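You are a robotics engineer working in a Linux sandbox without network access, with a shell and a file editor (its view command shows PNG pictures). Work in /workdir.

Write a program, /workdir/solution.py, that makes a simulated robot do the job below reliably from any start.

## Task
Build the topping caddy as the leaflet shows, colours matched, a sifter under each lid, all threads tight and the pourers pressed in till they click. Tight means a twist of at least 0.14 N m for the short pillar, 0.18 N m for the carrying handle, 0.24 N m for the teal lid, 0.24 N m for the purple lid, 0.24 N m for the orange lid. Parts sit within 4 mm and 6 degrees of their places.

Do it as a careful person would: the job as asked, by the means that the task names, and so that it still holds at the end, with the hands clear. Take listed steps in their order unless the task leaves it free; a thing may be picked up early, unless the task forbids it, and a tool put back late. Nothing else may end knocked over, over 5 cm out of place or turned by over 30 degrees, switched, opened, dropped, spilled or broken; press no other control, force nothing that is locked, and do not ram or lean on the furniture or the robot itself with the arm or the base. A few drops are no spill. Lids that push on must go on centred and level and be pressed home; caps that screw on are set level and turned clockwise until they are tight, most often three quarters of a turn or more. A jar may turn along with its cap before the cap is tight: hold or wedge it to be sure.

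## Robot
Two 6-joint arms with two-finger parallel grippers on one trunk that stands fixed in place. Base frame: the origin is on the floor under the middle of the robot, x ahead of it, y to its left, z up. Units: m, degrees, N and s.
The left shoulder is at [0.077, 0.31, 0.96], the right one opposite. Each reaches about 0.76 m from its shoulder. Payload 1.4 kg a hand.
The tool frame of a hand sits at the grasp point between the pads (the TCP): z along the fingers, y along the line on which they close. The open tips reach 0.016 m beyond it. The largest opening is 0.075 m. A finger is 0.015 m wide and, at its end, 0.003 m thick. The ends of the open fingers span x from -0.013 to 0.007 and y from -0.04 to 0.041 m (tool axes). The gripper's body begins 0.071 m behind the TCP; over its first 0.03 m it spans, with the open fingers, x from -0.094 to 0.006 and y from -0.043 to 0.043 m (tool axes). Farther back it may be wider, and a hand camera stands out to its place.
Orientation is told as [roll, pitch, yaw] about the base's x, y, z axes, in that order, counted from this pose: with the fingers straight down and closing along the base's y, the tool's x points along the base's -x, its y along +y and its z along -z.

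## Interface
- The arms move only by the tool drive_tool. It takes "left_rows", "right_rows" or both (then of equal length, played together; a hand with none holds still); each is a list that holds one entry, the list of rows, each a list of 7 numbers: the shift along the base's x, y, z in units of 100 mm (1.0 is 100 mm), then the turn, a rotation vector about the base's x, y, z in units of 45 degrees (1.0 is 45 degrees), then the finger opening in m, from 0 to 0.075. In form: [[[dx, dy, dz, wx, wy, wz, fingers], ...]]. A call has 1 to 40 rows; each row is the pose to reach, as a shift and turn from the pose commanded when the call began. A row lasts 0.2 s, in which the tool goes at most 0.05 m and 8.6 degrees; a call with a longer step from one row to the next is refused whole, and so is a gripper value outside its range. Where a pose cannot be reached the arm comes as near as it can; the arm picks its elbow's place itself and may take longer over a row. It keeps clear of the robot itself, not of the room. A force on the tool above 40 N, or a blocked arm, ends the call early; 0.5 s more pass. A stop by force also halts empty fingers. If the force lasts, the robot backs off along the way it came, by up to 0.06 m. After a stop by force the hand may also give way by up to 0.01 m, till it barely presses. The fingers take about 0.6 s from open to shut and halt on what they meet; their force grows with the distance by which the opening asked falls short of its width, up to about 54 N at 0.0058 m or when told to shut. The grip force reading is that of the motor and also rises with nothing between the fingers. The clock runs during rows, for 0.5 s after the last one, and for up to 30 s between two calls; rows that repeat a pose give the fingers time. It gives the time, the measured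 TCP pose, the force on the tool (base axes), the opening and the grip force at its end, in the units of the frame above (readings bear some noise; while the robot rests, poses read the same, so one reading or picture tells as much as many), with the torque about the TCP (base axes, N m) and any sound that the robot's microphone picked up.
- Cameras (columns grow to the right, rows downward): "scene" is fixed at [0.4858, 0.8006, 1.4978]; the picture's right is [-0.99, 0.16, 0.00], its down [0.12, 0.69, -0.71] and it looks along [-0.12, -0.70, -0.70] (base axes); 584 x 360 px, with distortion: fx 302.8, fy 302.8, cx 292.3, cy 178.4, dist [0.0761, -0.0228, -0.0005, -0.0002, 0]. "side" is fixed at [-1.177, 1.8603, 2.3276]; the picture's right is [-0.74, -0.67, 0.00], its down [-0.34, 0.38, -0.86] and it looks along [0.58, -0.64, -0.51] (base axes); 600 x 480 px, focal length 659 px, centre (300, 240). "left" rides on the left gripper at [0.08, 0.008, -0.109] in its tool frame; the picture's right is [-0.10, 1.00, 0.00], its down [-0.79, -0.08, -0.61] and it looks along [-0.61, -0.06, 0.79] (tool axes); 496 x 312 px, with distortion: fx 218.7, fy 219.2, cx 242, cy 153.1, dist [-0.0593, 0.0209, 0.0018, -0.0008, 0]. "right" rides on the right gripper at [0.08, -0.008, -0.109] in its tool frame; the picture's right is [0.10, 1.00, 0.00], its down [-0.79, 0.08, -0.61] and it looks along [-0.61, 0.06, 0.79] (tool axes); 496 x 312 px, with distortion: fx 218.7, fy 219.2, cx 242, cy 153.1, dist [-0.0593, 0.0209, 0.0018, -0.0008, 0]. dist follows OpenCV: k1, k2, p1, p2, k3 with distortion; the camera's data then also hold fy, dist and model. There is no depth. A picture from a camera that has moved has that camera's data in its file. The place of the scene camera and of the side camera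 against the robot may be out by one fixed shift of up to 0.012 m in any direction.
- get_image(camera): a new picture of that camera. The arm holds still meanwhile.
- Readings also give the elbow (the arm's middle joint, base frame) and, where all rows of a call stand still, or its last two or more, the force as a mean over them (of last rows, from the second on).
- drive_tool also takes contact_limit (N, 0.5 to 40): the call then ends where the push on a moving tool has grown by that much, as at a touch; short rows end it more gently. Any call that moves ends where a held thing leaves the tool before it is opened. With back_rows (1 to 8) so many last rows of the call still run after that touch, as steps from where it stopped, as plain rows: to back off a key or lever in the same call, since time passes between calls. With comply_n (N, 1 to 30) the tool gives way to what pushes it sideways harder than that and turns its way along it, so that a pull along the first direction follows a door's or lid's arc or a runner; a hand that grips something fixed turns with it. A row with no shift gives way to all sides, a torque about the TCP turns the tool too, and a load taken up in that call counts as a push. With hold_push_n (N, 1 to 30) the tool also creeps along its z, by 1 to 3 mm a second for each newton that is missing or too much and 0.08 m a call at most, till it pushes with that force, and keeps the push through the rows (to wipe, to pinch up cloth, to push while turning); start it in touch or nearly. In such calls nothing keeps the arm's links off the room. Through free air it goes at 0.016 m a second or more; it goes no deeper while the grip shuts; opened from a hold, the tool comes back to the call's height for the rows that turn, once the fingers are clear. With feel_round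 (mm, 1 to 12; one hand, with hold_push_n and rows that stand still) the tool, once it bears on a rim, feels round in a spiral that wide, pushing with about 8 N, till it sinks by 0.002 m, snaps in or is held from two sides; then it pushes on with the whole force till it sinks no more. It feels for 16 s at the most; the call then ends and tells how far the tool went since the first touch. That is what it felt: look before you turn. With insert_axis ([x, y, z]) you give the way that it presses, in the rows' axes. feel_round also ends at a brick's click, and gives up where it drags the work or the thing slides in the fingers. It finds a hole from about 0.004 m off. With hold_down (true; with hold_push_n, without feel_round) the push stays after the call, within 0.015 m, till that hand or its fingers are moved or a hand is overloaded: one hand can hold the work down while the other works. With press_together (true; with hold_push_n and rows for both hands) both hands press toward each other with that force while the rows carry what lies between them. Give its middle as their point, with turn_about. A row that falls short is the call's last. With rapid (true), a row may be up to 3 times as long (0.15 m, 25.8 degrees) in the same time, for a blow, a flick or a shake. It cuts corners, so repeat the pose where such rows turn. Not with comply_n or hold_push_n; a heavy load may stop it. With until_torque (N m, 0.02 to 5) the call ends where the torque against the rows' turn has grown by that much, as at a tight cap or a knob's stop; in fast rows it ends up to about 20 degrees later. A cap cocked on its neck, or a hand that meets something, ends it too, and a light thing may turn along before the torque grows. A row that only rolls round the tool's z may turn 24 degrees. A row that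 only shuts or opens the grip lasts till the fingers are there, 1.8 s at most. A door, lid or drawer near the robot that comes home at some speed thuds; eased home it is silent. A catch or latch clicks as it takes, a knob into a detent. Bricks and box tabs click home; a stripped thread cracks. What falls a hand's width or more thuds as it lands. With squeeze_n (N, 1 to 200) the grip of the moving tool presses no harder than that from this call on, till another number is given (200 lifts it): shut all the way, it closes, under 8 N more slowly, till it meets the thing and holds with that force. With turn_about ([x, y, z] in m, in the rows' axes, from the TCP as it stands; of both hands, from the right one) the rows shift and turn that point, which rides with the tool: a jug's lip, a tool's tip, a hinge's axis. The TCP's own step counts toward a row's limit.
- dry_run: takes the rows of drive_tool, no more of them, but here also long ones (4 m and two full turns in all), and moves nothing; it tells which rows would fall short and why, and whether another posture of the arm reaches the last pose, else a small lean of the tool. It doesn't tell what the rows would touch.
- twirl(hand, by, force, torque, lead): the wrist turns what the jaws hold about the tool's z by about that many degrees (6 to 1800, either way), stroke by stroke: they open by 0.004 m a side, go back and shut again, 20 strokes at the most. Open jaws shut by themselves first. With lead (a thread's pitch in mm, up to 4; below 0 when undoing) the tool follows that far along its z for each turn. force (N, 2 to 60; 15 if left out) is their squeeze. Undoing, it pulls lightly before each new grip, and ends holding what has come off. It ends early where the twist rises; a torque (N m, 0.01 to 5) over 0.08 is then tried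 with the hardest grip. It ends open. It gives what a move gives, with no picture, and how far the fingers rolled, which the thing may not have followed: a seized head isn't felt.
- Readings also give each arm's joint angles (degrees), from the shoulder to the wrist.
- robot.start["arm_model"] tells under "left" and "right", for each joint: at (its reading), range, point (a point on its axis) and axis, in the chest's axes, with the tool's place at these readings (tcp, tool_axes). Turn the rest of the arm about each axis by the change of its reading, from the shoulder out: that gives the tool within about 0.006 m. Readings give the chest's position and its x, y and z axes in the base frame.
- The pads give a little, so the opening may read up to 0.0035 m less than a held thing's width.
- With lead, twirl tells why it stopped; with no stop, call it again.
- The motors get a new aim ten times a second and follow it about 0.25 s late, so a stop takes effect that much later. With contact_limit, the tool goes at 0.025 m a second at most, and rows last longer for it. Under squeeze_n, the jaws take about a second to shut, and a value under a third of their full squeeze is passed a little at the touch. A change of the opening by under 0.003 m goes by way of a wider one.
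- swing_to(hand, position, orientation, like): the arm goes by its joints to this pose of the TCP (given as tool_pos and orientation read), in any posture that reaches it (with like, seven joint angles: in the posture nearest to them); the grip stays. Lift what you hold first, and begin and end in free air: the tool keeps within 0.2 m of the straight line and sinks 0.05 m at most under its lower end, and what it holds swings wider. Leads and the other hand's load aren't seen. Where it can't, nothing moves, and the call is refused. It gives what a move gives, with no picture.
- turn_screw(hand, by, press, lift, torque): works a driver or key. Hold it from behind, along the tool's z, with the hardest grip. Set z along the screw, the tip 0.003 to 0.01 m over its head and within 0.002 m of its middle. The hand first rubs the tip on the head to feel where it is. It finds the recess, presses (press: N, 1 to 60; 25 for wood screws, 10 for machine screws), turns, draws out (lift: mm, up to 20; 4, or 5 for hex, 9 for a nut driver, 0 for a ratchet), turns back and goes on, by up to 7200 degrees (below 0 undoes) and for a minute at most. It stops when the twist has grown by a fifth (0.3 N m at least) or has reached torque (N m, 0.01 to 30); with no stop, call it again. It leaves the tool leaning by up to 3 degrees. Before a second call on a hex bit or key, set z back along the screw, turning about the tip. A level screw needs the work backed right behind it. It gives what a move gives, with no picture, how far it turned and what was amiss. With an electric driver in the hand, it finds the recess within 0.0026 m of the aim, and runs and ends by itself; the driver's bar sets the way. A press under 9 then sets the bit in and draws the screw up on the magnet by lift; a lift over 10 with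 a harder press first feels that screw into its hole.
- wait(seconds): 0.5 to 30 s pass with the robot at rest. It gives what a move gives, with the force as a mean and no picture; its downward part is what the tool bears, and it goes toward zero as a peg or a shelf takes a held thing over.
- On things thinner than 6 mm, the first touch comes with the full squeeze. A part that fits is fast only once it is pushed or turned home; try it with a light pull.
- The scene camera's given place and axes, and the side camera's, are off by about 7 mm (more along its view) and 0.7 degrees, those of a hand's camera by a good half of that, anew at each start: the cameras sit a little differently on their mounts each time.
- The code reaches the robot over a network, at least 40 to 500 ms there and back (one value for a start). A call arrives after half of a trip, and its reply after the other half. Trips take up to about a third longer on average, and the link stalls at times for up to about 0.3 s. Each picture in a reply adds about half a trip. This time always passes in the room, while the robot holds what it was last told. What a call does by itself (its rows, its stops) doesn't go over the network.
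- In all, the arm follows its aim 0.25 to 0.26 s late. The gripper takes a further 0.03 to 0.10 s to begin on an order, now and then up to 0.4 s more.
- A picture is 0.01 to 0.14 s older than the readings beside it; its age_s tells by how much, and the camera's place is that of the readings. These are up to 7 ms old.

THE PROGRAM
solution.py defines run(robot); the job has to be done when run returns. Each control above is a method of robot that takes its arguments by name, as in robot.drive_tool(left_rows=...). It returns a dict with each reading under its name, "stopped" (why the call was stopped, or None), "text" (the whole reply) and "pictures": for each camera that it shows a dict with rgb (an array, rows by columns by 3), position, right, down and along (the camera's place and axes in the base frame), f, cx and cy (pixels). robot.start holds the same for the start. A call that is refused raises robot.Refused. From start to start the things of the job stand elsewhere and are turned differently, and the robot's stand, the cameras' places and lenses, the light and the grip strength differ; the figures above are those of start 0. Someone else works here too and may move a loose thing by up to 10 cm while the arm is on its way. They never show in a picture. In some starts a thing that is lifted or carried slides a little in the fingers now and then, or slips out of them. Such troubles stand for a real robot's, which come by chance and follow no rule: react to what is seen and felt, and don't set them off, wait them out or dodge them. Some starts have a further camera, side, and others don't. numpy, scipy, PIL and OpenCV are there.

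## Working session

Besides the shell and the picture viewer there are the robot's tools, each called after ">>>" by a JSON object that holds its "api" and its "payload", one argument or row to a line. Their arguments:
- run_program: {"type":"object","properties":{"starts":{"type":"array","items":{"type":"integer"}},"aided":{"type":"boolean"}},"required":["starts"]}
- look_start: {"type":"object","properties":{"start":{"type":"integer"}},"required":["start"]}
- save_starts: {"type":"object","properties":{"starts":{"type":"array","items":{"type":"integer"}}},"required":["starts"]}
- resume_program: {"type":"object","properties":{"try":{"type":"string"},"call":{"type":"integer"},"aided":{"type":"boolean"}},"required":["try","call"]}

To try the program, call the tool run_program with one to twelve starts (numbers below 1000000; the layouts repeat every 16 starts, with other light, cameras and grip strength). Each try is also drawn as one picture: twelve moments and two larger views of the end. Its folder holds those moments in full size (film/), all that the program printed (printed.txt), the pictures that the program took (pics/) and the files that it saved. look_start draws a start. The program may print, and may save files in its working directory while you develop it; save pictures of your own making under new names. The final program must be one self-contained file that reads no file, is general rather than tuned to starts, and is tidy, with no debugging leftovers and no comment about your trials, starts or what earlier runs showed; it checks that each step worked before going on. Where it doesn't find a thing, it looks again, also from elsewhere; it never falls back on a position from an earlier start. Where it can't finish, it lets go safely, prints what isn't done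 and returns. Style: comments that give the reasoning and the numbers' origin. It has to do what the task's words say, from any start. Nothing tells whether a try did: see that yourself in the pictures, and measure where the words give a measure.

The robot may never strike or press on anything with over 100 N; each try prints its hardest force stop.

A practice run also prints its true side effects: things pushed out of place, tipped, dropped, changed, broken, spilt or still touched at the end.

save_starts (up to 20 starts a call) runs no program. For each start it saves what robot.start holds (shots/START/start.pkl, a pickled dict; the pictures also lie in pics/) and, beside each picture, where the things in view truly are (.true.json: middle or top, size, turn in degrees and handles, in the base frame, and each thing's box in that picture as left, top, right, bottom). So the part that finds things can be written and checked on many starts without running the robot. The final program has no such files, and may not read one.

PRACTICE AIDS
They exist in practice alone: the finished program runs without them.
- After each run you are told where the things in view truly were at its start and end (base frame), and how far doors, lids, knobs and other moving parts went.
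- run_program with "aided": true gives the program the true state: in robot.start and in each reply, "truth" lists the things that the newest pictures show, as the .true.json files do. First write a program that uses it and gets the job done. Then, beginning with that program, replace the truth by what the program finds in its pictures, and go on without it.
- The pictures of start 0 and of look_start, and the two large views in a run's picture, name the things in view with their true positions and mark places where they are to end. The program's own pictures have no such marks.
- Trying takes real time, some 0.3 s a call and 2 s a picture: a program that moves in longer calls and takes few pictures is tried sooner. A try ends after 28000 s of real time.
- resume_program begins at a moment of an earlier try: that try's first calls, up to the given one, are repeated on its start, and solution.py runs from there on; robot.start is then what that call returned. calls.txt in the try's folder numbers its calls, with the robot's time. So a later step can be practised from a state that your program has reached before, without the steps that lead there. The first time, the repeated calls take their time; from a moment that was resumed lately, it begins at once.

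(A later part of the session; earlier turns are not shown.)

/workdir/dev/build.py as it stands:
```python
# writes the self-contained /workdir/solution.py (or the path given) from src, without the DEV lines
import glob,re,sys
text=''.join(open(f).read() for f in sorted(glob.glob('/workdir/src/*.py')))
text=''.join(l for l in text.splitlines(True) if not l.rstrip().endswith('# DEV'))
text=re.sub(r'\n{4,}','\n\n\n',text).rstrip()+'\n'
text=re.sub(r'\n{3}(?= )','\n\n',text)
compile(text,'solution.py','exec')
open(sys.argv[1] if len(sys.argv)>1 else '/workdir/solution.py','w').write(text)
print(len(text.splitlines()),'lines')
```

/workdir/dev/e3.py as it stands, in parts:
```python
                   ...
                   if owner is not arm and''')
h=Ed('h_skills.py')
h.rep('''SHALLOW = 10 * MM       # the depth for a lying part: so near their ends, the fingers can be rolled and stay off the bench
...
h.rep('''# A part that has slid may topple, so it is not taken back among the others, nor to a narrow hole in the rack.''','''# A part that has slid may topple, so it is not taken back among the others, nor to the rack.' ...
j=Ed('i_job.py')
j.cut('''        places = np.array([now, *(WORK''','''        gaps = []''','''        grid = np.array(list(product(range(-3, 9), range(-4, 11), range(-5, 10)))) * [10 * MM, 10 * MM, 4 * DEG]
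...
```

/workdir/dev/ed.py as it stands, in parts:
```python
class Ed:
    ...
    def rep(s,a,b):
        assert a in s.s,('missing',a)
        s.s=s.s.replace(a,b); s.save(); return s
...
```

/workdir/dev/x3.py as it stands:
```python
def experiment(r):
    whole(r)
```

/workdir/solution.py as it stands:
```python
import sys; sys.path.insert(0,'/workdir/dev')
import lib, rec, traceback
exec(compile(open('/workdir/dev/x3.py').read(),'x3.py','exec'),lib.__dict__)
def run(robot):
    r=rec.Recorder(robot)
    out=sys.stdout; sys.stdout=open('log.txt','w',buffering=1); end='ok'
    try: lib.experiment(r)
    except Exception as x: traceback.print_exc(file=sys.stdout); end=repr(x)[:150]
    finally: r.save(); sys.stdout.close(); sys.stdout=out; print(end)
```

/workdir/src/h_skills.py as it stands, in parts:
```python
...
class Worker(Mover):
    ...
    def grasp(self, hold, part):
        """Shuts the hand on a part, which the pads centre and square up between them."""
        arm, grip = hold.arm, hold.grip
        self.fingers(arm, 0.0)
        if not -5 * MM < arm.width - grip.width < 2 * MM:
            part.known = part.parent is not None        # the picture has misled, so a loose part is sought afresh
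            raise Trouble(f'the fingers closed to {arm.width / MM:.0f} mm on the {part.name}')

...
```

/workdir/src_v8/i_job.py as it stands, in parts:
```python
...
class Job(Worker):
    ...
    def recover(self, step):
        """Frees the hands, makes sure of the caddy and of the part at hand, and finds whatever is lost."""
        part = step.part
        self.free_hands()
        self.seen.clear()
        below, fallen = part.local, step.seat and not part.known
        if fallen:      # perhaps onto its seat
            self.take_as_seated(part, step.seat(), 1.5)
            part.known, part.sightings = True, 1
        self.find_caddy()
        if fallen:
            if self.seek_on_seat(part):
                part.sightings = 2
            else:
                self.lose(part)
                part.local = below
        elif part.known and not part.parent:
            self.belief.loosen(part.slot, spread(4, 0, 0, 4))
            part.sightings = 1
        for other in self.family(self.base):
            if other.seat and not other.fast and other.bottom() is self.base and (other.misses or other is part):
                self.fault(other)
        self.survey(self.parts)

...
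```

```bash
cd /workdir/dev; cat > e1.py <<'E'
from ed import Ed
Ed('h_skills.py').rep('''            part.known = part.parent is not None        # the picture has misled, so a loose part is sought afresh
''','')
Ed('i_job.py').rep('''            part.sightings = 1
        for other''','''            part.sightings = 1
            part.known = len(part.tried) % 3 != 2       # where holds keep failing, the picture may have misled
        for other''')
E
PYTHONPATH=. python3 e1.py; diff -r ../src ../src_v8; cat ../src/g_motion.py
```

```text
diff -r ../src/f_bench.py ../src_v8/f_bench.py
140,149d139
<     def fits_elsewhere(self, view, part, fit):
<         """A bare board that was moved by about the pitch of its holes still agrees in four of the six."""
<         if part.shape not in (BASE, PLATE) or part.parent or self.plate.seat or fit.share > 0.9:
<             return False
<         T, shape, pitch = nudged(part.world(), fit.nudge), part.shape, length(HOLES[1] - HOLES[0])
<         others = [view.fit(shape.edges, shape.size, T @ pose(X * step), fit.after, view.before(part), GLOSS)
<                   for step in (-pitch, pitch)]
<         self.note('elsewhere', part, fit, others)  # DEV
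<         return any(other.share > fit.share + 0.1 and other.matched > fit.matched for other in others)
< 
174c164
<         if agrees() and not self.fits_elsewhere(view, part, fit):
---
>         if agrees():
diff -r ../src/i_job.py ../src_v8/i_job.py
329d328
<             part.known = len(part.tried) % 3 != 2       # where holds keep failing, the picture may have misled


# -------------------------------------------------------------------- motion

MARGIN = 18 * MM            # kept on free moves: the arm trails its rows and cuts their corners
ROW = 0.2                   # seconds that a row lasts
SLIDE = 30 * MM             # a jar can slide about this far in the fingers and still hang by its neck
FAR = 40 * MM               # clearances beyond this are not worked out
SWEEP = np.array([0.5, 0.45, 0.4, 0.25, 0.2, 0.14])     # m that the hand moves per radian of each joint
LINKS = [(1, 2, 0.040), (2, 3, 0.038), (3, 4, 0.042)]   # from joint, to joint, half thickness
# A way may pass these points, counted (outward, to the left, up) from its start, its middle and its end.
DETOURS = np.array([*product((0, -0.04, -0.09, -0.16), (0,), (0, 0.03, 0.06, 0.1, 0.15, 0.21, 0.28)),
                    *product((0, -0.06), (-0.035, 0.035), (0.01, 0.05))])[1:]
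SHELF = box((-150, 150), (-500, 500), (700, 915), 100)     # the arms stand on it


class Trouble(Exception):
    """A step did not go as it should."""


class NoWay(Trouble):
    """An arm cannot get there."""


def ease(n):
    """n fractions up to 1 that start and end gently."""
    t = np.arange(1, n + 1) / n
    return (t + t * t * (3 - 2 * t)) / 2


def between(A, B, fractions):
    d = difference(B, A)
    return np.array([nudged(A, d * t) for t in fractions])


class Mover(Bench):
    """Moves the arms by their true poses, round all that is known to be in the way."""

    snaps = 0       # how many the microphone has picked up

    def call(self, control, **arguments):
        try:
            reply = getattr(self.robot, control)(**arguments)
        except self.robot.Refused as refusal:
            raise Trouble(f'the robot refused a move: {refusal}') from None
        for arm in self.arms:
            arm.read(reply)
        self.snaps += any(line.startswith('heard') and 'snap' in line for line in reply['text'].split('\n'))
        return reply

    def clearance(self, arm, q, width=None, ignore=(), support=None):
        """For postures q (n, 6), the least distance of arm, hand and load from all else.
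        The fingertips may come close to `support`, on which the part that they are to hold stands."""
        T, joints = arm.chain(np.asarray(q))
        hand = hand_solids(arm.side, arm.aim if width is None else width)
        groups = [apply(place, solid.skin) for solid, place in hand]
        tips = (0, len(FINGER_HULLS)) if support else ()
        things = [p for p in self.things() if p not in ignore]
        groups += [apply(inverse(arm.world()) @ p.world(), p.shape.skin) for p in things if p.carrier() is arm]
        things = [p for p in things if p.carrier() is not arm]
        obstacles = [(p.shape, p.world()) for p in things]
        other = self.other(arm)
        if other not in ignore:
            obstacles += [(solid, other.world() @ place) for solid, place in hand_solids(other.side, other.width)]
        obstacles += [(SHELF, pose())] + [(LEAFLET, pose())] * (LEAFLET not in ignore)
        # As long as a part is not found, it may stand anywhere.
        floor = max([TABLE] + [p.world()[2, 3] + p.shape.height if p.parent else p.foot + p.shape.height
                               for p in self.parts if not p.bottom().known])
        least = np.full(len(T), FAR)
        centres = np.array([apply(place, solid.centre) for solid, place in obstacles])
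        sizes = np.array([solid.size for solid, _ in obstacles])
        for k, P in enumerate(groups):
            if k not in tips:
                least = np.minimum(least, (T[:, 2, :3] @ P.T).min(1) + T[:, 2, 3] - floor)
            middle = P.mean(0)
            reach = np.linalg.norm(P - middle, axis=1).max()
            middles = T[:, :3, :3] @ middle + T[:, :3, 3]
            near = np.linalg.norm(middles[:, None] - centres, axis=2) - sizes - reach < FAR
            if k in tips and support in things:
                near[:, things.index(support)] = False
            for j in np.flatnonzero(near.any(0)):
                solid, place = obstacles[j]
                i = np.flatnonzero(near[:, j])
                M = inverse(place) @ T[i]
                i, M = (a[solid.distance(M[:, :3, :3] @ middle + M[:, :3, 3]) - reach < least[i]] for a in (i, M))
                if len(i):
                    Q = P @ M[:, :3, :3].transpose(0, 2, 1) + M[:, None, :3, 3]
                    least[i] = np.minimum(least[i], solid.distance(Q.reshape(-1, 3)).reshape(len(i), -1).min(1))
        balls, radii = link_balls(joints)
        for solid, place in obstacles[:-2]:
            gap = solid.distance(apply(inverse(place), balls.reshape(-1, 3))).reshape(len(T), -1) - radii
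            least = np.minimum(least, gap.min(1))
        if other not in ignore:
            theirs = link_balls(other.chain(other.posture())[1])[0]
            mine = np.concatenate([balls, (T @ [-0.044, 0, -0.09, 1])[:, None, :3]], 1)
            least = np.minimum(least, np.linalg.norm(mine[:, :, None] - theirs, axis=3).min((1, 2)) - 0.11)
        return least

    def route(self, arm, goal, ignore, margin):
        """Postures to pass on the way to `goal`: the shortest safe way over some DETOURS."""
        ends = np.array([arm.posture(), goal])
        spare = np.minimum(self.clearance(arm, ends, ignore=ignore), margin)
        slack = np.clip(spare / 4, 1.5 * MM, 4 * MM)
        stops = [shifted(T, rot(Z * arm.bearing(T[:3, 3])) @ way)
                 for T in arm.chain(np.vstack([ends, ends.mean(0)]))[0] for way in DETOURS]
        q = arm.solve(stops)
        q = q[arm.room(q) > 2 * DEG]
        q = np.vstack([ends, q[self.clearance(arm, q, ignore=ignore) > min(spare - slack)]])
        cost = np.linalg.norm((q[:, None] - q) * SWEEP, axis=2)
        cost = cost + 0.02 * (cost > 0)
        checked = set()
        for _ in range(250):
            distance, before = dijkstra(cost, indices=1, return_predecessors=True)
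            if np.isinf(distance[0]):
                break
            way = [0]
            while way[-1] != 1:
                way.append(before[way[-1]])
            for a, b in zip(way, way[1:]):
                if (a, b) not in checked:
                    n = int(cost[a, b] / 0.012) + 2
                    along = q[a] + np.linspace(0, 1, n)[:, None] * (q[b] - q[a])
                    # Near its ends a way may be as tight as they are.
                    gone = np.linalg.norm((along[:, None] - ends) * SWEEP, axis=2)
                    need = np.minimum(margin, (spare - slack + 0.06 * gone).min(1))
                    tight = self.clearance(arm, along, ignore=ignore) < need
                    if tight.any():
                        cost[a, b] = cost[b, a] = 0
                        for node, bad in ((a, tight[0]), (b, tight[-1])):
                            if bad:
                                cost[node], cost[:, node] = 0, 0
                        break
                    checked.add((a, b))
            else:
                return list(q[way])
        return []

    def drive(self, arm, postures, widths=None, wrench=None, **options):
        """Sends true postures as rows. Without a `wrench` to exert the hand is in free air, and its sag is learned."""
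        commands = arm.commands(np.asarray(postures), np.zeros(6) if wrench is None else wrench)
        reply = self.send(arm, commands, widths, **options)
        if wrench is None and not reply['stopped']:
            # A move ends half a millimetre off at random, so only part of a small miss is put down to sag.
            miss = arm.strain()
            arm.sag = arm.sag + miss - 0.5 * np.clip(miss, -0.25 * DEG, 0.25 * DEG)
        return reply

    def glide(self, arm, T, speed=0.06, **options):
        """A straight move to the tool pose T, at about `speed` (m/s)."""
        d = difference(T, arm.world())
        n = int(max(length(d[:3]), 0.12 * length(d[3:])) / (speed * ROW)) + 1
        return self.drive(arm, arm.solve(between(arm.world(), T, np.r_[ease(n), 1])), **options)

    def settle(self, arm, T, tolerance=1.2 * MM):
        """Brings the tool to T in free air. Friction leaves each move a little short, so it takes a few."""
        for _ in range(3):
            d = difference(T, arm.world())
            self.note('settle', arm, d)  # DEV
            if length(d[:3]) < tolerance and length(d[3:]) < tolerance / 0.1:
                break
            self.glide(arm, T)

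    def send(self, arm, commands, widths=None, **options):
        """Sends commanded poses as rows; a step too long for one row is split."""
        rows, last = [], arm.command
        for T, width in zip(commands, np.broadcast_to(arm.aim if widths is None else widths, len(commands))):
            d = difference(T, last)
            n = int(max(length(d[:3]) / 0.048, length(d[3:]) / (8.4 * DEG))) + 1
            rows += [(S, width) for S in between(last, T, np.arange(1, n + 1) / n)]
            last = T
        while rows:
            steps = np.array([difference(T, arm.command) for T, _ in rows[:40]])
            # Far round, the rotation vectors of two rows may differ by more than a row may turn.
            n = 1 + int(np.cumprod(np.linalg.norm(np.diff(steps[:, 3:], axis=0), axis=1) < 8.55 * DEG).sum())
            (poses, widths), rows = zip(*rows[:n]), rows[n:]
            numbers = np.c_[steps[:n] / np.repeat([0.1, 45 * DEG], 3), widths]
            reply = self.call('drive_tool', **{arm.side + '_rows': [numbers.round(6).tolist()]}, **options)
            arm.command, arm.aim = poses[-1], widths[-1]
            self.note('drive', arm, reply)  # DEV
            if reply['stopped']:
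                arm.command, arm.sense = arm.reading, np.zeros(6)
                break
            if 'approached as far as the arm can' in reply['text']:      # the robot kept clear of itself
                arm.command = arm.commands(arm.posture()[None], np.zeros(6))[0]
                raise NoWay(f'the {arm.side} arm fell short of its aim')
            arm.note_way(poses)
        self.check_grips()
        return reply

    def check_grips(self):
        """Fingers that have closed in have lost their part, or it has slid in them."""
        for arm in self.arms:
            part = arm.held
            if part and arm.width < 2 * MM:
                arm.held, arm.load = None, 0.0
                self.lose(part)
                raise Trouble(f'the {part.name} slipped out of the fingers')
            if part and arm.width < arm.pinch:
                self.mistrust(arm)

    def mistrust(self, arm):
        """The held part is not in the hand as it was. To be safe it is taken to hang much lower."""
        arm.held.put(arm, shifted(arm.in_hand, -SLIDE * arm.world()[2, :3]), spread(1, 1, 1, 1))
        arm.allow_slip(15)
        arm.pinch, arm.slid = 0.0, True
        raise Trouble(f'the {arm.held.name} has slid in the fingers')

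    def travel(self, arm, T, width=None, ignore=(), shoo=True):
        """A free move to the tool pose T. With `shoo`, an idle other arm that bars the way is parked."""
        goal = arm.solve(T)
        if arm.room(goal) < 0:
            raise NoWay(f'out of the {arm.side} arm\'s reach')
        if width is not None:
            arm.aim = width
        way = self.route(arm, goal, ignore, MARGIN)
        if not way and shoo and not self.other(arm).held:
            self.park(self.other(arm), shoo=False)
            way = self.route(arm, goal, ignore, MARGIN)
        pace = 1 if way else 0.5        # a narrow way is taken slowly
        way = way or self.route(arm, goal, ignore, MARGIN / 2)
        if not way:
            raise NoWay(f'no safe way for the {arm.side} arm')
        postures = []
        for a, b in zip(way, way[1:]):
            d = difference(*arm.chain(np.array([a, b]))[0])
            n = int(max(length(d[:3]) / 0.028, length(d[3:]) / (6 * DEG)) / pace) + 2
            postures += list(a + ease(n)[:, None] * (b - a))
        reply = self.drive(arm, postures + postures[-1:])
        if reply['stopped']:
            raise Trouble(f'the {arm.side} arm was stopped on its way: {reply["stopped"]}')

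    def vantage(self, arm, point, far=0.28, heading=0.0, elevation=55 * DEG, ignore=(), radius=0.0):
        """A safe pose with a clear view of a point and of `radius` to each side of it, as near as may be to the
        wishes. Headings count from the arm's own."""
        options, costs = [], []
        for d, turn, lean, angle in product((0.16, 0.2, 0.24, 0.28, 0.33, 0.39), np.arange(-90, 91, 15) * DEG,
                                            np.arange(-10, 61, 10) * DEG, (13 * DEG, 20 * DEG)):
            # The camera sees past the fingers from 2 to 30 degrees ahead of the tool's z.
            T = hand_pose(point, arm.bearing(point) + turn, lean)
            sight = d * np.array([-np.sin(angle), 0, np.cos(angle)])
            options.append(shifted(T, -T[:3, :3] @ (arm.mount[:3, 3] + sight)))
            costs.append(((d - far) / 0.05) ** 2 + (wrap(turn - heading, np.pi) / 0.35) ** 2
                         + ((np.pi / 2 - lean - angle - elevation) / 0.2) ** 2 + (angle < 15 * DEG))
        options = np.array(options)[np.argsort(costs)]
        q = arm.solve(options)
        options, q = (a[arm.room(q) > 4 * DEG] for a in (options, q))
        screens = [s for owner, group in self.screens(arm).items()
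                   if owner is not arm and owner not in ignore for s in group]
        for i in range(0, len(q), 20):
            for T, gap in zip(options[i:i + 20], self.clearance(arm, q[i:i + 20])):
                points = point + np.outer([-radius, 0, radius], T[:3, 1])
                if gap > MARGIN + 5 * MM and not hidden(screens, (T @ arm.mount)[:3, 3], points).any():
                    return T
        raise NoWay(f'the {arm.side} camera cannot get a view')

    def look_at(self, arm, point, *wishes, **more):
        self.travel(arm, self.vantage(arm, np.asarray(point), *wishes, **more))
        return self.look(arm)

    def park(self, arm, shoo=True):
        """Draws a hand back to its own side, above the bench's edge."""
        T = hand_pose([0.29, 0.40 * arm.sign, 0.97], 0.3 * arm.sign, 10 * DEG)
        if length(T[:3, 3] - arm.world()[:3, 3]) > 0.02:
            self.travel(arm, T, shoo=shoo)


def link_balls(joints):
    """An arm's links as rows of balls: their centres (..., n, 3) and radii."""
    t = np.linspace(0, 1, 6)[:, None]
    return (np.concatenate([joints[..., a, None, :] * (1 - t) + joints[..., b, None, :] * t for a, b, _ in LINKS], -2),
            np.repeat([radius for _, _, radius in LINKS], len(t)))
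```

```bash
cd /workdir/dev; cat > e1.py <<'E'
from ed import Ed
Ed('i_job.py').rep('''part.known = len(part.tried) % 3 != 2       # where holds keep failing, the picture may have misled''','''part.known = len(part.tried) < 3        # where holds keep failing, the picture may have misled''')
E
PYTHONPATH=. python3 e1.py; diff -r ../src ../src_v8 | tail -4; cat same.py; python3 build.py; timeout 300 python3 same.py 048_start113 | tail -5
```

```text
>         if agrees():
diff -r ../src/i_job.py ../src_v8/i_job.py
329d328
<             part.known = len(part.tried) < 3        # where holds keep failing, the picture may have misled
# replays a logged run through two builds and compares the rows that they send
import sys,pickle,glob,numpy as np,io,contextlib
def go(path,run):
    st,log=pickle.load(open(glob.glob(f'/workdir/runs/{run}*/log.pkl')[0],'rb')); out=[]
    class R:
        start=st
        class Refused(Exception): pass
        def nxt(s,name,k):
            if len(out)>=len(log): raise StopIteration
            e=log[len(out)]
            if e[0]!=name: raise StopIteration
            out.append((k,e[1])); return e[2]
        def drive_tool(s,**k): return s.nxt('drive_tool',k)
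        def get_image(s,**k): return s.nxt('get_image',k)
    g={}; exec(compile(open(path).read().replace('spread(0.3, 0.3, 0.3, 8)','spread(0.3, 0.3, 0.3, 4)').replace('part.slot, spread(0, 0, 0, 6)','part.slot, spread(0, 0, 0, 0)'),path,'exec'),g)
    try: g['run'](R())
    except StopIteration: pass
    bad=[i for i,(a,b) in enumerate(out) if a.keys()!=b.keys() or any(np.shape(a[k])!=np.shape(b[k]) or (a[k]!=b[k] if isinstance(a[k],str) else np.abs(np.array(a[k])-b[k]).max()>2e-4) for k in a)]
    print(run,len(out),'of',len(log),'first difference',bad[:3])
for run in sys.argv[1:]: go('/workdir/solution.py',run)
2606 lines
048_start113 113 of 799 first difference [112]
```

```bash
cd /workdir/dev; sed -i "s/\.replace('spread(0.3, 0.3, 0.3, 8)'.*spread(0, 0, 0, 0)')//" same.py; grep -n "exec(compile" same.py; timeout 300 python3 same.py 048_start113 | tail -5; cp -r ../src ../src_v9; awk 'length>120' ../solution.py | wc -l; grep -c "DEV" ../solution.py
```

```text
15:    g={}; exec(compile(open(path).read(),path,'exec'),g)
the caddy is built
048_start113 799 of 799 first difference []
0
0
```

>>> {"api": "run_program", "payload": {
  "starts": [121,122,123,124,125,126,127,128,129,130,131,132]
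}}

```text
start 121: the program ran to its end; ended at 1683 s after 833 calls; force stops 0; side effects: none; picture: runs/049_start121/film.png
truly, at the start (base frame, m): caddy base middle [0.543, 0.012, 0.757], turned -87.0 degrees; guard plate middle [0.625, 0.279, 0.751], turned -85.0 degrees; green cruet middle [0.608, -0.256, 0.807], turned -98.0 degrees; red cruet middle [0.605, -0.368, 0.807], turned -107.0 degrees; yellow cruet middle [0.665, -0.17, 0.807], turned -136.0 degrees; teal shaker middle [0.48, 0.309, 0.784], turned -88.0 degrees; sifter insert middle [0.336, 0.092, 0.749], turned -85.0 degrees; purple shaker middle [0.461, 0.379, 0.784], turned -85.0 degrees; sifter insert middle [0.345, 0.192, 0.749], turned -54.0 degrees; orange shaker middle [0.438, 0.225, 0.784], turned -58.0 degrees; sifter insert middle [0.375, 0.352, 0.749], turned -57.0 degrees; short pillar middle [0.41, -0.104, 0.768], turned -72.0 degrees; carrying handle middle [0.535, -0.37, 0.813], turned -90.0 degrees; green pourer middle [0.535, -0.31, 0.776], turned -90.0 degrees; red pourer middle [0.535, -0.19, 0.776], turned -90.0 degrees; yellow pourer middle [0.535, -0.25, 0.776], turned -90.0 degrees
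truly, at the end (base frame, m): caddy base middle [0.435, -0.038, 0.757], turned -107.0 degrees; guard plate middle [0.436, -0.037, 0.801], turned -107.0 degrees; green cruet middle [0.506, 0.021, 0.819], turned -18.0 degrees; red cruet middle [0.483, -0.053, 0.819], turned 15.0 degrees; yellow cruet middle [0.461, -0.128, 0.819], turned -124.0 degrees; teal shaker middle [0.409, 0.051, 0.796], turned 13.0 degrees; sifter insert middle [0.387, -0.022, 0.841], turned 57.0 degrees; purple shaker middle [0.387, -0.022, 0.796], turned 40.0 degrees; sifter insert middle [0.363, -0.096, 0.841], turned -33.0 degrees; orange shaker middle [0.363, -0.096, 0.796], turned 18.0 degrees; sifter insert middle [0.409, 0.051, 0.841], turned -39.0 degrees; short pillar middle [0.435, -0.038, 0.793], turned -19.0 degrees; carrying handle middle [0.435, -0.038, 0.879], turned -48.0 degrees; green pourer middle [0.506, 0.021, 0.903], turned -53.0 degrees; red pourer middle [0.483, -0.053, 0.903], turned -87.0 degrees; yellow pourer middle [0.461, -0.128, 0.903], turned -73.0 degrees
the red cruet slipped out of the fingers; trying again
the caddy is built

start 122: the program ran to its end; ended at 1950 s after 826 calls; force stops 0; side effects: none; picture: runs/049_start122/film.png
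truly, at the start (base frame, m): caddy base middle [0.534, 0.025, 0.757], turned -102.0 degrees; guard plate middle [0.62, 0.331, 0.751], turned -71.0 degrees; green cruet middle [0.63, -0.276, 0.807], turned -123.0 degrees; red cruet middle [0.725, -0.362, 0.807], turned -109.0 degrees; yellow cruet middle [0.657, -0.159, 0.807], turned -108.0 degrees; teal shaker middle [0.433, 0.305, 0.784], turned -67.0 degrees; sifter insert middle [0.349, 0.191, 0.749], turned -96.0 degrees; purple shaker middle [0.452, 0.439, 0.784], turned -95.0 degrees; sifter insert middle [0.358, 0.266, 0.749], turned -97.0 degrees; orange shaker middle [0.42, 0.2, 0.784], turned -82.0 degrees; sifter insert middle [0.364, 0.419, 0.749], turned -52.0 degrees; short pillar middle [0.363, -0.127, 0.768], turned -76.0 degrees; carrying handle middle [0.535, -0.37, 0.813], turned -90.0 degrees; green pourer middle [0.535, -0.31, 0.776], turned -90.0 degrees; red pourer middle [0.535, -0.19, 0.776], turned -90.0 degrees; yellow pourer middle [0.535, -0.25, 0.776], turned -90.0 degrees
truly, at the end (base frame, m): caddy base middle [0.431, -0.023, 0.757], turned -102.0 degrees; guard plate middle [0.432, -0.024, 0.801], turned -103.0 degrees; green cruet middle [0.498, 0.04, 0.819], turned -27.0 degrees; red cruet middle [0.481, -0.035, 0.819], turned 19.0 degrees; yellow cruet middle [0.464, -0.112, 0.819], turned -96.0 degrees; teal shaker middle [0.398, 0.064, 0.796], turned 119.0 degrees; sifter insert middle [0.38, -0.013, 0.841], turned -105.0 degrees; purple shaker middle [0.381, -0.013, 0.796], turned 53.0 degrees; sifter insert middle [0.365, -0.087, 0.841], turned -83.0 degrees; orange shaker middle [0.364, -0.088, 0.796], turned 3.0 degrees; sifter insert middle [0.398, 0.063, 0.841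], turned 29.0 degrees; short pillar middle [0.431, -0.023, 0.793], turned -8.0 degrees; carrying handle middle [0.431, -0.023, 0.879], turned -50.0 degrees; green pourer middle [0.498, 0.04, 0.903], turned -50.0 degrees; red pourer middle [0.481, -0.035, 0.903], turned -78.0 degrees; yellow pourer middle [0.464, -0.112, 0.903], turned -71.0 degrees
the caddy is built

start 123: the program ran to its end; ended at 1594 s after 801 calls; force stops 0; side effects: none; picture: runs/049_start123/film.png
truly, at the start (base frame, m): caddy base middle [0.506, 0.072, 0.757], turned -99.0 degrees; guard plate middle [0.586, 0.386, 0.751], turned -81.0 degrees; green cruet middle [0.632, -0.233, 0.807], turned -100.0 degrees; red cruet middle [0.756, -0.21, 0.807], turned -140.0 degrees; yellow cruet middle [0.674, -0.041, 0.807], turned -120.0 degrees; teal shaker middle [0.431, 0.337, 0.784], turned -76.0 degrees; sifter insert middle [0.329, 0.248, 0.749], turned -87.0 degrees; purple shaker middle [0.431, 0.461, 0.784], turned -74.0 degrees; sifter insert middle [0.349, 0.332, 0.749], turned -56.0 degrees; orange shaker middle [0.43, 0.26, 0.784], turned -64.0 degrees; sifter insert middle [0.354, 0.434, 0.749], turned -46.0 degrees; short pillar middle [0.412, -0.1, 0.768], turned -78.0 degrees; carrying handle middle [0.535, -0.32, 0.813], turned -90.0 degrees; green pourer middle [0.535, -0.26, 0.776], turned -90.0 degrees; red pourer middle [0.535, -0.14, 0.776], turned -90.0 degrees; yellow pourer middle [0.535, -0.2, 0.776], turned -90.0 degrees
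truly, at the end (base frame, m): caddy base middle [0.429, -0.027, 0.757], turned -108.0 degrees; guard plate middle [0.43, -0.028, 0.801], turned -108.0 degrees; green cruet middle [0.501, 0.03, 0.819], turned -68.0 degrees; red cruet middle [0.478, -0.043, 0.819], turned -33.0 degrees; yellow cruet middle [0.454, -0.119, 0.819], turned -118.0 degrees; teal shaker middle [0.405, 0.063, 0.796], turned 73.0 degrees; sifter insert middle [0.381, -0.013, 0.841], turned 24.0 degrees; purple shaker middle [0.381, -0.013, 0.796], turned 34.0 degrees; sifter insert middle [0.357, -0.086, 0.841], turned -50.0 degrees; orange shaker middle [0.357, -0.087, 0.796], turned 11.0 degrees; sifter insert middle [0.405, 0.063, 0.841], turned 3.0 degrees; short pillar middle [0.429, -0.027, 0.793], turned -28.0 degrees; carrying handle middle [0.429, -0.027, 0.879], turned -55.0 degrees; green pourer middle [0.501, 0.03, 0.903], turned -58.0 degrees; red pourer middle [0.478, -0.043, 0.903], turned -99.0 degrees; yellow pourer middle [0.454, -0.119, 0.903], turned -76.0 degrees
the caddy is built

start 124: the program ran to its end; ended at 1759 s after 849 calls; force stops 0; side effects: none; picture: runs/049_start124/film.png
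truly, at the start (base frame, m): caddy base middle [0.476, 0.074, 0.757], turned -79.0 degrees; guard plate middle [0.575, 0.355, 0.751], turned -88.0 degrees; green cruet middle [0.639, -0.204, 0.807], turned -124.0 degrees; red cruet middle [0.707, -0.306, 0.807], turned -125.0 degrees; yellow cruet middle [0.684, -0.114, 0.807], turned -142.0 degrees; teal shaker middle [0.44, 0.376, 0.784], turned -77.0 degrees; sifter insert middle [0.345, 0.263, 0.749], turned -101.0 degrees; purple shaker middle [0.429, 0.454, 0.784], turned -72.0 degrees; sifter insert middle [0.361, 0.357, 0.749], turned -81.0 degrees; orange shaker middle [0.432, 0.26, 0.784], turned -63.0 degrees; sifter insert middle [0.353, 0.43, 0.749], turned -50.0 degrees; short pillar middle [0.351, -0.155, 0.768], turned -70.0 degrees; carrying handle middle [0.535, -0.32, 0.813], turned -90.0 degrees; green pourer middle [0.535, -0.26, 0.776], turned -90.0 degrees; red pourer middle [0.535, -0.14, 0.776], turned -90.0 degrees; yellow pourer middle [0.535, -0.2, 0.776], turned -90.0 degrees
truly, at the end (base frame, m): caddy base middle [0.443, 0.037, 0.757], turned -104.0 degrees; guard plate middle [0.443, 0.036, 0.801], turned -104.0 degrees; green cruet middle [0.51, 0.099, 0.819], turned -126.0 degrees; red cruet middle [0.494, 0.024, 0.819], turned 10.0 degrees; yellow cruet middle [0.474, -0.052, 0.819], turned -125.0 degrees; teal shaker middle [0.412, 0.125, 0.796], turned 78.0 degrees; purple shaker middle [0.394, 0.05, 0.796], turned 91.0 degrees; sifter insert middle [0.374, -0.027, 0.841], turned -114.0 degrees; orange shaker middle [0.373, -0.028, 0.796], turned -22.0 degrees; sifter insert middle [0.413, 0.125, 0.841], turned -7.0 degrees; short pillar middle [0.443, 0.037, 0.793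], turned -61.0 degrees; carrying handle middle [0.443, 0.037, 0.879], turned -22.0 degrees; green pourer middle [0.51, 0.099, 0.903], turned -53.0 degrees; red pourer middle [0.494, 0.024, 0.903], turned -4.0 degrees; yellow pourer middle [0.474, -0.052, 0.903], turned -71.0 degrees; teal lid middle [0.412, 0.125, 0.842], turned 12.0 degrees
the teal shaker is not where it was; trying again
the caddy is built

start 125: the program ran to its end; ended at 1785 s after 854 calls; force stops 0; side effects: none; picture: runs/049_start125/film.png
truly, at the start (base frame, m): caddy base middle [0.522, 0.073, 0.757], turned -84.0 degrees; guard plate middle [0.575, 0.357, 0.751], turned -89.0 degrees; green cruet middle [0.69, -0.212, 0.807], turned -95.0 degrees; red cruet middle [0.679, -0.318, 0.807], turned -129.0 degrees; yellow cruet middle [0.668, -0.072, 0.807], turned -85.0 degrees; teal shaker middle [0.436, 0.371, 0.784], turned -82.0 degrees; sifter insert middle [0.339, 0.211, 0.749], turned -92.0 degrees; purple shaker middle [0.444, 0.486, 0.784], turned -83.0 degrees; sifter insert middle [0.336, 0.356, 0.749], turned -71.0 degrees; orange shaker middle [0.427, 0.298, 0.784], turned -69.0 degrees; sifter insert middle [0.366, 0.468, 0.749], turned -44.0 degrees; short pillar middle [0.363, -0.129, 0.768], turned -54.0 degrees; carrying handle middle [0.535, -0.32, 0.813], turned -90.0 degrees; green pourer middle [0.535, -0.26, 0.776], turned -90.0 degrees; red pourer middle [0.535, -0.14, 0.776], turned -90.0 degrees; yellow pourer middle [0.535, -0.2, 0.776], turned -90.0 degrees
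truly, at the end (base frame, m): caddy base middle [0.443, 0.061, 0.757], turned -99.0 degrees; guard plate middle [0.442, 0.06, 0.801], turned -99.0 degrees; green cruet middle [0.507, 0.128, 0.819], turned -52.0 degrees; red cruet middle [0.495, 0.051, 0.819], turned 24.0 degrees; yellow cruet middle [0.48, -0.025, 0.819], turned -72.0 degrees; teal shaker middle [0.405, 0.146, 0.796], turned 53.0 degrees; sifter insert middle [0.405, 0.147, 0.841], turned 27.0 degrees; purple shaker middle [0.393, 0.068, 0.796], turned -21.0 degrees; sifter insert middle [0.377, -0.009, 0.841], turned -154.0 degrees; orange shaker middle [0.378, -0.008, 0.796], turned -90.0 degrees; sifter insert middle [0.394, 0.068, 0.841], turned -42.0 degrees; carrying handle middle [0.443, 0.061, 0.879], turned -7.0 degrees; green pourer middle [0.507, 0.128, 0.903], turned -21.0 degrees; red pourer middle [0.495, 0.051, 0.903], turned 27.0 degrees; yellow pourer middle [0.48, -0.025, 0.903], turned -69.0 degrees; teal lid middle [0.405, 0.146, 0.842], turned 38.0 degrees
the purple lid is not where it was; trying again
the caddy is built

start 126: the program ran to its end; ended at 1654 s after 795 calls; force stops 0; side effects: none; picture: runs/049_start126/film.png
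truly, at the start (base frame, m): caddy base middle [0.484, 0.078, 0.757], turned -80.0 degrees; guard plate middle [0.57, 0.345, 0.751], turned -90.0 degrees; green cruet middle [0.7, -0.227, 0.807], turned -130.0 degrees; red cruet middle [0.619, -0.297, 0.807], turned -117.0 degrees; yellow cruet middle [0.644, -0.091, 0.807], turned -102.0 degrees; teal shaker middle [0.439, 0.338, 0.784], turned -98.0 degrees; sifter insert middle [0.336, 0.253, 0.749], turned -86.0 degrees; purple shaker middle [0.43, 0.446, 0.784], turned -70.0 degrees; sifter insert middle [0.354, 0.356, 0.749], turned -74.0 degrees; orange shaker middle [0.43, 0.26, 0.784], turned -64.0 degrees; sifter insert middle [0.347, 0.438, 0.749], turned -48.0 degrees; short pillar middle [0.334, -0.128, 0.768], turned -65.0 degrees; carrying handle middle [0.535, -0.32, 0.813], turned -90.0 degrees; green pourer middle [0.535, -0.26, 0.776], turned -90.0 degrees; red pourer middle [0.535, -0.14, 0.776], turned -90.0 degrees; yellow pourer middle [0.535, -0.2, 0.776], turned -90.0 degrees
truly, at the end (base frame, m): caddy base middle [0.425, -0.014, 0.757], turned -100.0 degrees; guard plate middle [0.425, -0.015, 0.801], turned -100.0 degrees; green cruet middle [0.49, 0.054, 0.819], turned -131.0 degrees; red cruet middle [0.476, -0.022, 0.819], turned 51.0 degrees; yellow cruet middle [0.464, -0.1, 0.819], turned -96.0 degrees; teal shaker middle [0.388, 0.071, 0.796], turned -8.0 degrees; sifter insert middle [0.389, 0.071, 0.841], turned -54.0 degrees; purple shaker middle [0.374, -0.004, 0.796], turned 65.0 degrees; sifter insert middle [0.374, -0.004, 0.841], turned 56.0 degrees; orange shaker middle [0.362, -0.082, 0.796], turned -6.0 degrees; sifter insert middle [0.362, -0.082, 0.841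], turned -79.0 degrees; short pillar middle [0.425, -0.014, 0.793], turned -54.0 degrees; carrying handle middle [0.425, -0.014, 0.879], turned -37.0 degrees; green pourer middle [0.49, 0.054, 0.903], turned -55.0 degrees; red pourer middle [0.476, -0.022, 0.903], turned -97.0 degrees; yellow pourer middle [0.464, -0.1, 0.903], turned -76.0 degrees
the plate is not where it was; trying again
the caddy is built

start 127: the program ran to its end; ended at 1433 s after 663 calls; force stops 0; side effects: cd lid2 is still touched; picture: runs/049_start127/film.png
truly, at the start (base frame, m): caddy base middle [0.52, 0.058, 0.757], turned -84.0 degrees; guard plate middle [0.592, 0.387, 0.751], turned -95.0 degrees; green cruet middle [0.752, -0.077, 0.807], turned -111.0 degrees; red cruet middle [0.628, -0.32, 0.807], turned -118.0 degrees; yellow cruet middle [0.615, -0.148, 0.807], turned -113.0 degrees; teal shaker middle [0.432, 0.341, 0.784], turned -64.0 degrees; sifter insert middle [0.351, 0.169, 0.749], turned -102.0 degrees; purple shaker middle [0.443, 0.437, 0.784], turned -58.0 degrees; sifter insert middle [0.349, 0.325, 0.749], turned -82.0 degrees; orange shaker middle [0.432, 0.261, 0.784], turned -56.0 degrees; sifter insert middle [0.35, 0.482, 0.749], turned -37.0 degrees; short pillar middle [0.356, -0.161, 0.768], turned -81.0 degrees; carrying handle middle [0.535, -0.32, 0.813], turned -90.0 degrees; green pourer middle [0.535, -0.26, 0.776], turned -90.0 degrees; red pourer middle [0.535, -0.14, 0.776], turned -90.0 degrees; yellow pourer middle [0.535, -0.2, 0.776], turned -90.0 degrees
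truly, at the end (base frame, m): caddy base middle [0.422, 0.007, 0.757], turned -99.0 degrees; guard plate middle [0.423, 0.007, 0.801], turned -99.0 degrees; green cruet middle [0.485, 0.076, 0.819], turned -125.0 degrees; red cruet middle [0.473, 0.0, 0.819], turned 44.0 degrees; yellow cruet middle [0.461, -0.078, 0.819], turned -99.0 degrees; teal shaker middle [0.384, 0.093, 0.796], turned -56.0 degrees; sifter insert middle [0.371, 0.017, 0.841], turned 60.0 degrees; purple shaker middle [0.372, 0.016, 0.796], turned 99.0 degrees; sifter insert middle [0.369, -0.071, 0.881], turned 1.0 degrees; orange shaker middle [0.363, -0.065, 0.836], turned 93.0 degrees; sifter insert middle [0.385, 0.092, 0.841], turned -101.0 degrees; short pillar middle [0.422, 0.007, 0.793], turned -44.0 degrees; carrying handle middle [0.422, 0.007, 0.879], turned -35.0 degrees; green pourer middle [0.485, 0.076, 0.903], turned -54.0 degrees; red pourer middle [0.473, 0.0, 0.903], turned -81.0 degrees; yellow pourer middle [0.461, -0.078, 0.903], turned -73.0 degrees
the purple shaker slipped out of the fingers; trying again
the orange shaker has slid in the fingers; trying again
there is nowhere to put the orange shaker down; trying again
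there is nowhere to put the orange shaker down; trying again
there is nowhere to put the orange shaker down; trying again
there is nowhere to put the orange shaker down; trying again
there is nowhere to put the orange shaker down; trying again
there is nowhere to put the orange shaker down; trying again
giving up: there is nowhere to put the orange shaker down
not done or not checked: orange shaker, sifter 3, teal lid, teal shaker, purple shaker, yellow cruet, red cruet, green cruet
could not get the hands clear: there is nowhere to put the orange shaker down
could not get the hands clear: there is nowhere to put the orange shaker down
could not get the hands clear: there is nowhere to put the orange shaker down

start 128: the program ran to its end; ended at 1862 s after 816 calls; force stops 0; side effects: none; picture: runs/049_start128/film.png
truly, at the start (base frame, m): caddy base middle [0.478, 0.062, 0.757], turned -89.0 degrees; guard plate middle [0.589, 0.401, 0.751], turned -92.0 degrees; green cruet middle [0.737, -0.113, 0.807], turned -141.0 degrees; red cruet middle [0.732, -0.255, 0.807], turned -139.0 degrees; yellow cruet middle [0.621, -0.153, 0.807], turned -144.0 degrees; teal shaker middle [0.45, 0.37, 0.784], turned -66.0 degrees; sifter insert middle [0.342, 0.268, 0.749], turned -85.0 degrees; purple shaker middle [0.449, 0.497, 0.784], turned -83.0 degrees; sifter insert middle [0.349, 0.351, 0.749], turned -70.0 degrees; orange shaker middle [0.423, 0.251, 0.784], turned -62.0 degrees; sifter insert middle [0.371, 0.483, 0.749], turned -46.0 degrees; short pillar middle [0.449, -0.102, 0.768], turned -113.0 degrees; carrying handle middle [0.535, -0.32, 0.813], turned -90.0 degrees; green pourer middle [0.535, -0.26, 0.776], turned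 -90.0 degrees; red pourer middle [0.535, -0.14, 0.776], turned -90.0 degrees; yellow pourer middle [0.535, -0.2, 0.776], turned -90.0 degrees
truly, at the end (base frame, m): caddy base middle [0.425, -0.013, 0.757], turned -104.0 degrees; guard plate middle [0.425, -0.013, 0.801], turned -104.0 degrees; green cruet middle [0.493, 0.049, 0.819], turned -155.0 degrees; red cruet middle [0.474, -0.025, 0.819], turned -35.0 degrees; yellow cruet middle [0.456, -0.102, 0.819], turned -132.0 degrees; teal shaker middle [0.394, 0.075, 0.796], turned -20.0 degrees; sifter insert middle [0.374, -0.001, 0.841], turned 68.0 degrees; purple shaker middle [0.374, -0.001, 0.796], turned 68.0 degrees; sifter insert middle [0.356, -0.077, 0.841], turned -121.0 degrees; orange shaker middle [0.356, -0.077, 0.796], turned -39.0 degrees; sifter insert middle [0.394, 0.075, 0.841], turned -59.0 degrees; short pillar middle [0.425, -0.013, 0.793], turned -104.0 degrees; carrying handle middle [0.425, -0.013, 0.879], turned -39.0 degrees; green pourer middle [0.493, 0.049, 0.903], turned -56.0 degrees; red pourer middle [0.474, -0.025, 0.903], turned -98.0 degrees; yellow pourer middle [0.456, -0.102, 0.903], turned -75.0 degrees
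the plate is not where it was; trying again
the caddy is built

start 129: the program ran to its end; ended at 1573 s after 801 calls; force stops 0; side effects: none; picture: runs/049_start129/film.png
truly, at the start (base frame, m): caddy base middle [0.513, 0.073, 0.757], turned -94.0 degrees; guard plate middle [0.595, 0.353, 0.751], turned -102.0 degrees; green cruet middle [0.616, -0.225, 0.807], turned -117.0 degrees; red cruet middle [0.632, -0.351, 0.807], turned -82.0 degrees; yellow cruet middle [0.673, -0.06, 0.807], turned -86.0 degrees; teal shaker middle [0.43, 0.373, 0.784], turned -73.0 degrees; sifter insert middle [0.336, 0.276, 0.749], turned -91.0 degrees; purple shaker middle [0.428, 0.464, 0.784], turned -95.0 degrees; sifter insert middle [0.345, 0.343, 0.749], turned -82.0 degrees; orange shaker middle [0.418, 0.255, 0.784], turned -80.0 degrees; sifter insert middle [0.354, 0.454, 0.749], turned -67.0 degrees; short pillar middle [0.432, -0.108, 0.768], turned -56.0 degrees; carrying handle middle [0.535, -0.32, 0.813], turned -90.0 degrees; green pourer middle [0.535, -0.26, 0.776], turned -90.0 degrees; red pourer middle [0.535, -0.14, 0.776], turned -90.0 degrees; yellow pourer middle [0.535, -0.2, 0.776], turned -90.0 degrees
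truly, at the end (base frame, m): caddy base middle [0.428, -0.011, 0.757], turned -106.0 degrees; guard plate middle [0.428, -0.012, 0.801], turned -106.0 degrees; green cruet middle [0.499, 0.048, 0.819], turned -85.0 degrees; red cruet middle [0.479, -0.025, 0.819], turned 90.0 degrees; yellow cruet middle [0.455, -0.101, 0.819], turned -81.0 degrees; teal shaker middle [0.401, 0.078, 0.796], turned -20.0 degrees; sifter insert middle [0.379, 0.003, 0.841], turned 75.0 degrees; purple shaker middle [0.379, 0.003, 0.796], turned 51.0 degrees; sifter insert middle [0.357, -0.07, 0.841], turned -83.0 degrees; orange shaker middle [0.357, -0.071, 0.796], turned -2.0 degrees; sifter insert middle [0.401, 0.078, 0.841], turned -73.0 degrees; short pillar middle [0.428, -0.011, 0.793], turned -39.0 degrees; carrying handle middle [0.428, -0.011, 0.879], turned -54.0 degrees; green pourer middle [0.499, 0.048, 0.903], turned -55.0 degrees; red pourer middle [0.479, -0.025, 0.903], turned -106.0 degrees; yellow pourer middle [0.455, -0.101, 0.903], turned -75.0 degrees
the caddy is built

start 130: the program ran to its end; ended at 1735 s after 830 calls; force stops 0; side effects: none; picture: runs/049_start130/film.png
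truly, at the start (base frame, m): caddy base middle [0.498, 0.074, 0.757], turned -106.0 degrees; guard plate middle [0.595, 0.382, 0.751], turned -89.0 degrees; green cruet middle [0.635, -0.225, 0.807], turned -134.0 degrees; red cruet middle [0.733, -0.268, 0.807], turned -112.0 degrees; yellow cruet middle [0.622, -0.125, 0.807], turned -127.0 degrees; teal shaker middle [0.454, 0.342, 0.784], turned -66.0 degrees; sifter insert middle [0.347, 0.252, 0.749], turned -101.0 degrees; purple shaker middle [0.455, 0.497, 0.784], turned -71.0 degrees; sifter insert middle [0.346, 0.35, 0.749], turned -58.0 degrees; orange shaker middle [0.423, 0.265, 0.784], turned -69.0 degrees; sifter insert middle [0.373, 0.464, 0.749], turned -47.0 degrees; short pillar middle [0.331, -0.119, 0.768], turned -54.0 degrees; carrying handle middle [0.535, -0.32, 0.813], turned -90.0 degrees; green pourer middle [0.535, -0.26, 0.776], turned -90.0 degrees; red pourer middle [0.535, -0.14, 0.776], turned -90.0 degrees; yellow pourer middle [0.535, -0.2, 0.776], turned -90.0 degrees
truly, at the end (base frame, m): caddy base middle [0.436, 0.019, 0.757], turned -103.0 degrees; guard plate middle [0.437, 0.02, 0.801], turned -103.0 degrees; green cruet middle [0.503, 0.082, 0.819], turned -85.0 degrees; red cruet middle [0.487, 0.006, 0.819], turned -11.0 degrees; yellow cruet middle [0.468, -0.068, 0.819], turned -114.0 degrees; teal shaker middle [0.404, 0.107, 0.796], turned -9.0 degrees; sifter insert middle [0.387, 0.032, 0.841], turned -39.0 degrees; purple shaker middle [0.386, 0.031, 0.796], turned 4.0 degrees; sifter insert middle [0.367, -0.045, 0.841], turned -54.0 degrees; orange shaker middle [0.367, -0.045, 0.796], turned 5.0 degrees; sifter insert middle [0.404, 0.107, 0.841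], turned -50.0 degrees; short pillar middle [0.436, 0.019, 0.793], turned -40.0 degrees; carrying handle middle [0.436, 0.019, 0.879], turned -34.0 degrees; green pourer middle [0.503, 0.082, 0.903], turned -39.0 degrees; red pourer middle [0.487, 0.006, 0.903], turned -28.0 degrees; yellow pourer middle [0.468, -0.068, 0.903], turned -73.0 degrees
the caddy is built

start 131: the program ran to its end; ended at 1781 s after 796 calls; force stops 0; side effects: none; picture: runs/049_start131/film.png
truly, at the start (base frame, m): caddy base middle [0.544, 0.056, 0.757], turned -96.0 degrees; guard plate middle [0.605, 0.382, 0.751], turned -102.0 degrees; green cruet middle [0.719, -0.193, 0.807], turned -79.0 degrees; red cruet middle [0.686, -0.305, 0.807], turned -125.0 degrees; yellow cruet middle [0.641, -0.134, 0.807], turned -110.0 degrees; teal shaker middle [0.427, 0.346, 0.784], turned -64.0 degrees; sifter insert middle [0.381, 0.177, 0.749], turned -104.0 degrees; purple shaker middle [0.431, 0.43, 0.784], turned -56.0 degrees; sifter insert middle [0.353, 0.35, 0.749], turned -70.0 degrees; orange shaker middle [0.44, 0.252, 0.784], turned -34.0 degrees; sifter insert middle [0.352, 0.443, 0.749], turned -52.0 degrees; short pillar middle [0.363, -0.129, 0.768], turned -117.0 degrees; carrying handle middle [0.535, -0.32, 0.813], turned -90.0 degrees; green pourer middle [0.535, -0.26, 0.776], turned -90.0 degrees; red pourer middle [0.535, -0.14, 0.776], turned -90.0 degrees; yellow pourer middle [0.535, -0.2, 0.776], turned -90.0 degrees
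truly, at the end (base frame, m): caddy base middle [0.424, 0.009, 0.757], turned -99.0 degrees; guard plate middle [0.424, 0.008, 0.801], turned -99.0 degrees; green cruet middle [0.487, 0.076, 0.819], turned -69.0 degrees; red cruet middle [0.474, 0.001, 0.819], turned 16.0 degrees; yellow cruet middle [0.461, -0.078, 0.819], turned -98.0 degrees; teal shaker middle [0.386, 0.094, 0.796], turned -17.0 degrees; sifter insert middle [0.374, 0.018, 0.841], turned 29.0 degrees; purple shaker middle [0.374, 0.017, 0.796], turned 51.0 degrees; sifter insert middle [0.359, -0.059, 0.841], turned -64.0 degrees; orange shaker middle [0.359, -0.059, 0.796], turned 38.0 degrees; sifter insert middle [0.386, 0.093, 0.841], turned -69.0 degrees; short pillar middle [0.424, 0.009, 0.793], turned -68.0 degrees; carrying handle middle [0.424, 0.009, 0.879], turned -35.0 degrees; green pourer middle [0.487, 0.076, 0.903], turned -55.0 degrees; red pourer middle [0.474, 0.001, 0.903], turned -72.0 degrees; yellow pourer middle [0.461, -0.078, 0.903], turned -73.0 degrees
the caddy is built

start 132: the program ran to its end; ended at 1753 s after 826 calls; force stops 0; side effects: none; picture: runs/049_start132/film.png
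truly, at the start (base frame, m): caddy base middle [0.478, 0.076, 0.757], turned -89.0 degrees; guard plate middle [0.604, 0.366, 0.751], turned -95.0 degrees; green cruet middle [0.628, -0.234, 0.807], turned -107.0 degrees; red cruet middle [0.746, -0.199, 0.807], turned -98.0 degrees; yellow cruet middle [0.67, -0.054, 0.807], turned -109.0 degrees; teal shaker middle [0.443, 0.371, 0.784], turned -62.0 degrees; sifter insert middle [0.341, 0.209, 0.749], turned -100.0 degrees; purple shaker middle [0.431, 0.472, 0.784], turned -62.0 degrees; sifter insert middle [0.359, 0.339, 0.749], turned -62.0 degrees; orange shaker middle [0.428, 0.249, 0.784], turned -69.0 degrees; sifter insert middle [0.343, 0.42, 0.749], turned -61.0 degrees; short pillar middle [0.371, -0.129, 0.768], turned -57.0 degrees; carrying handle middle [0.535, -0.32, 0.813], turned -90.0 degrees; green pourer middle [0.535, -0.26, 0.776], turned -90.0 degrees; red pourer middle [0.535, -0.14, 0.776], turned -90.0 degrees; yellow pourer middle [0.535, -0.2, 0.776], turned -90.0 degrees
truly, at the end (base frame, m): caddy base middle [0.427, -0.026, 0.757], turned -107.0 degrees; guard plate middle [0.427, -0.025, 0.801], turned -106.0 degrees; green cruet middle [0.498, 0.033, 0.819], turned -76.0 degrees; red cruet middle [0.476, -0.04, 0.819], turned 8.0 degrees; yellow cruet middle [0.454, -0.116, 0.819], turned -104.0 degrees; teal shaker middle [0.401, 0.064, 0.796], turned 22.0 degrees; sifter insert middle [0.377, -0.011, 0.841], turned -4.0 degrees; purple shaker middle [0.377, -0.011, 0.796], turned 20.0 degrees; sifter insert middle [0.355, -0.087, 0.841], turned -86.0 degrees; orange shaker middle [0.355, -0.087, 0.796], turned -14.0 degrees; sifter insert middle [0.4, 0.064, 0.841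], turned -66.0 degrees; short pillar middle [0.427, -0.026, 0.793], turned -52.0 degrees; carrying handle middle [0.427, -0.026, 0.879], turned -53.0 degrees; green pourer middle [0.498, 0.033, 0.903], turned -57.0 degrees; red pourer middle [0.476, -0.04, 0.903], turned -128.0 degrees; yellow pourer middle [0.454, -0.116, 0.903], turned -77.0 degrees
the purple lid is not where it was; trying again
the caddy is built
```

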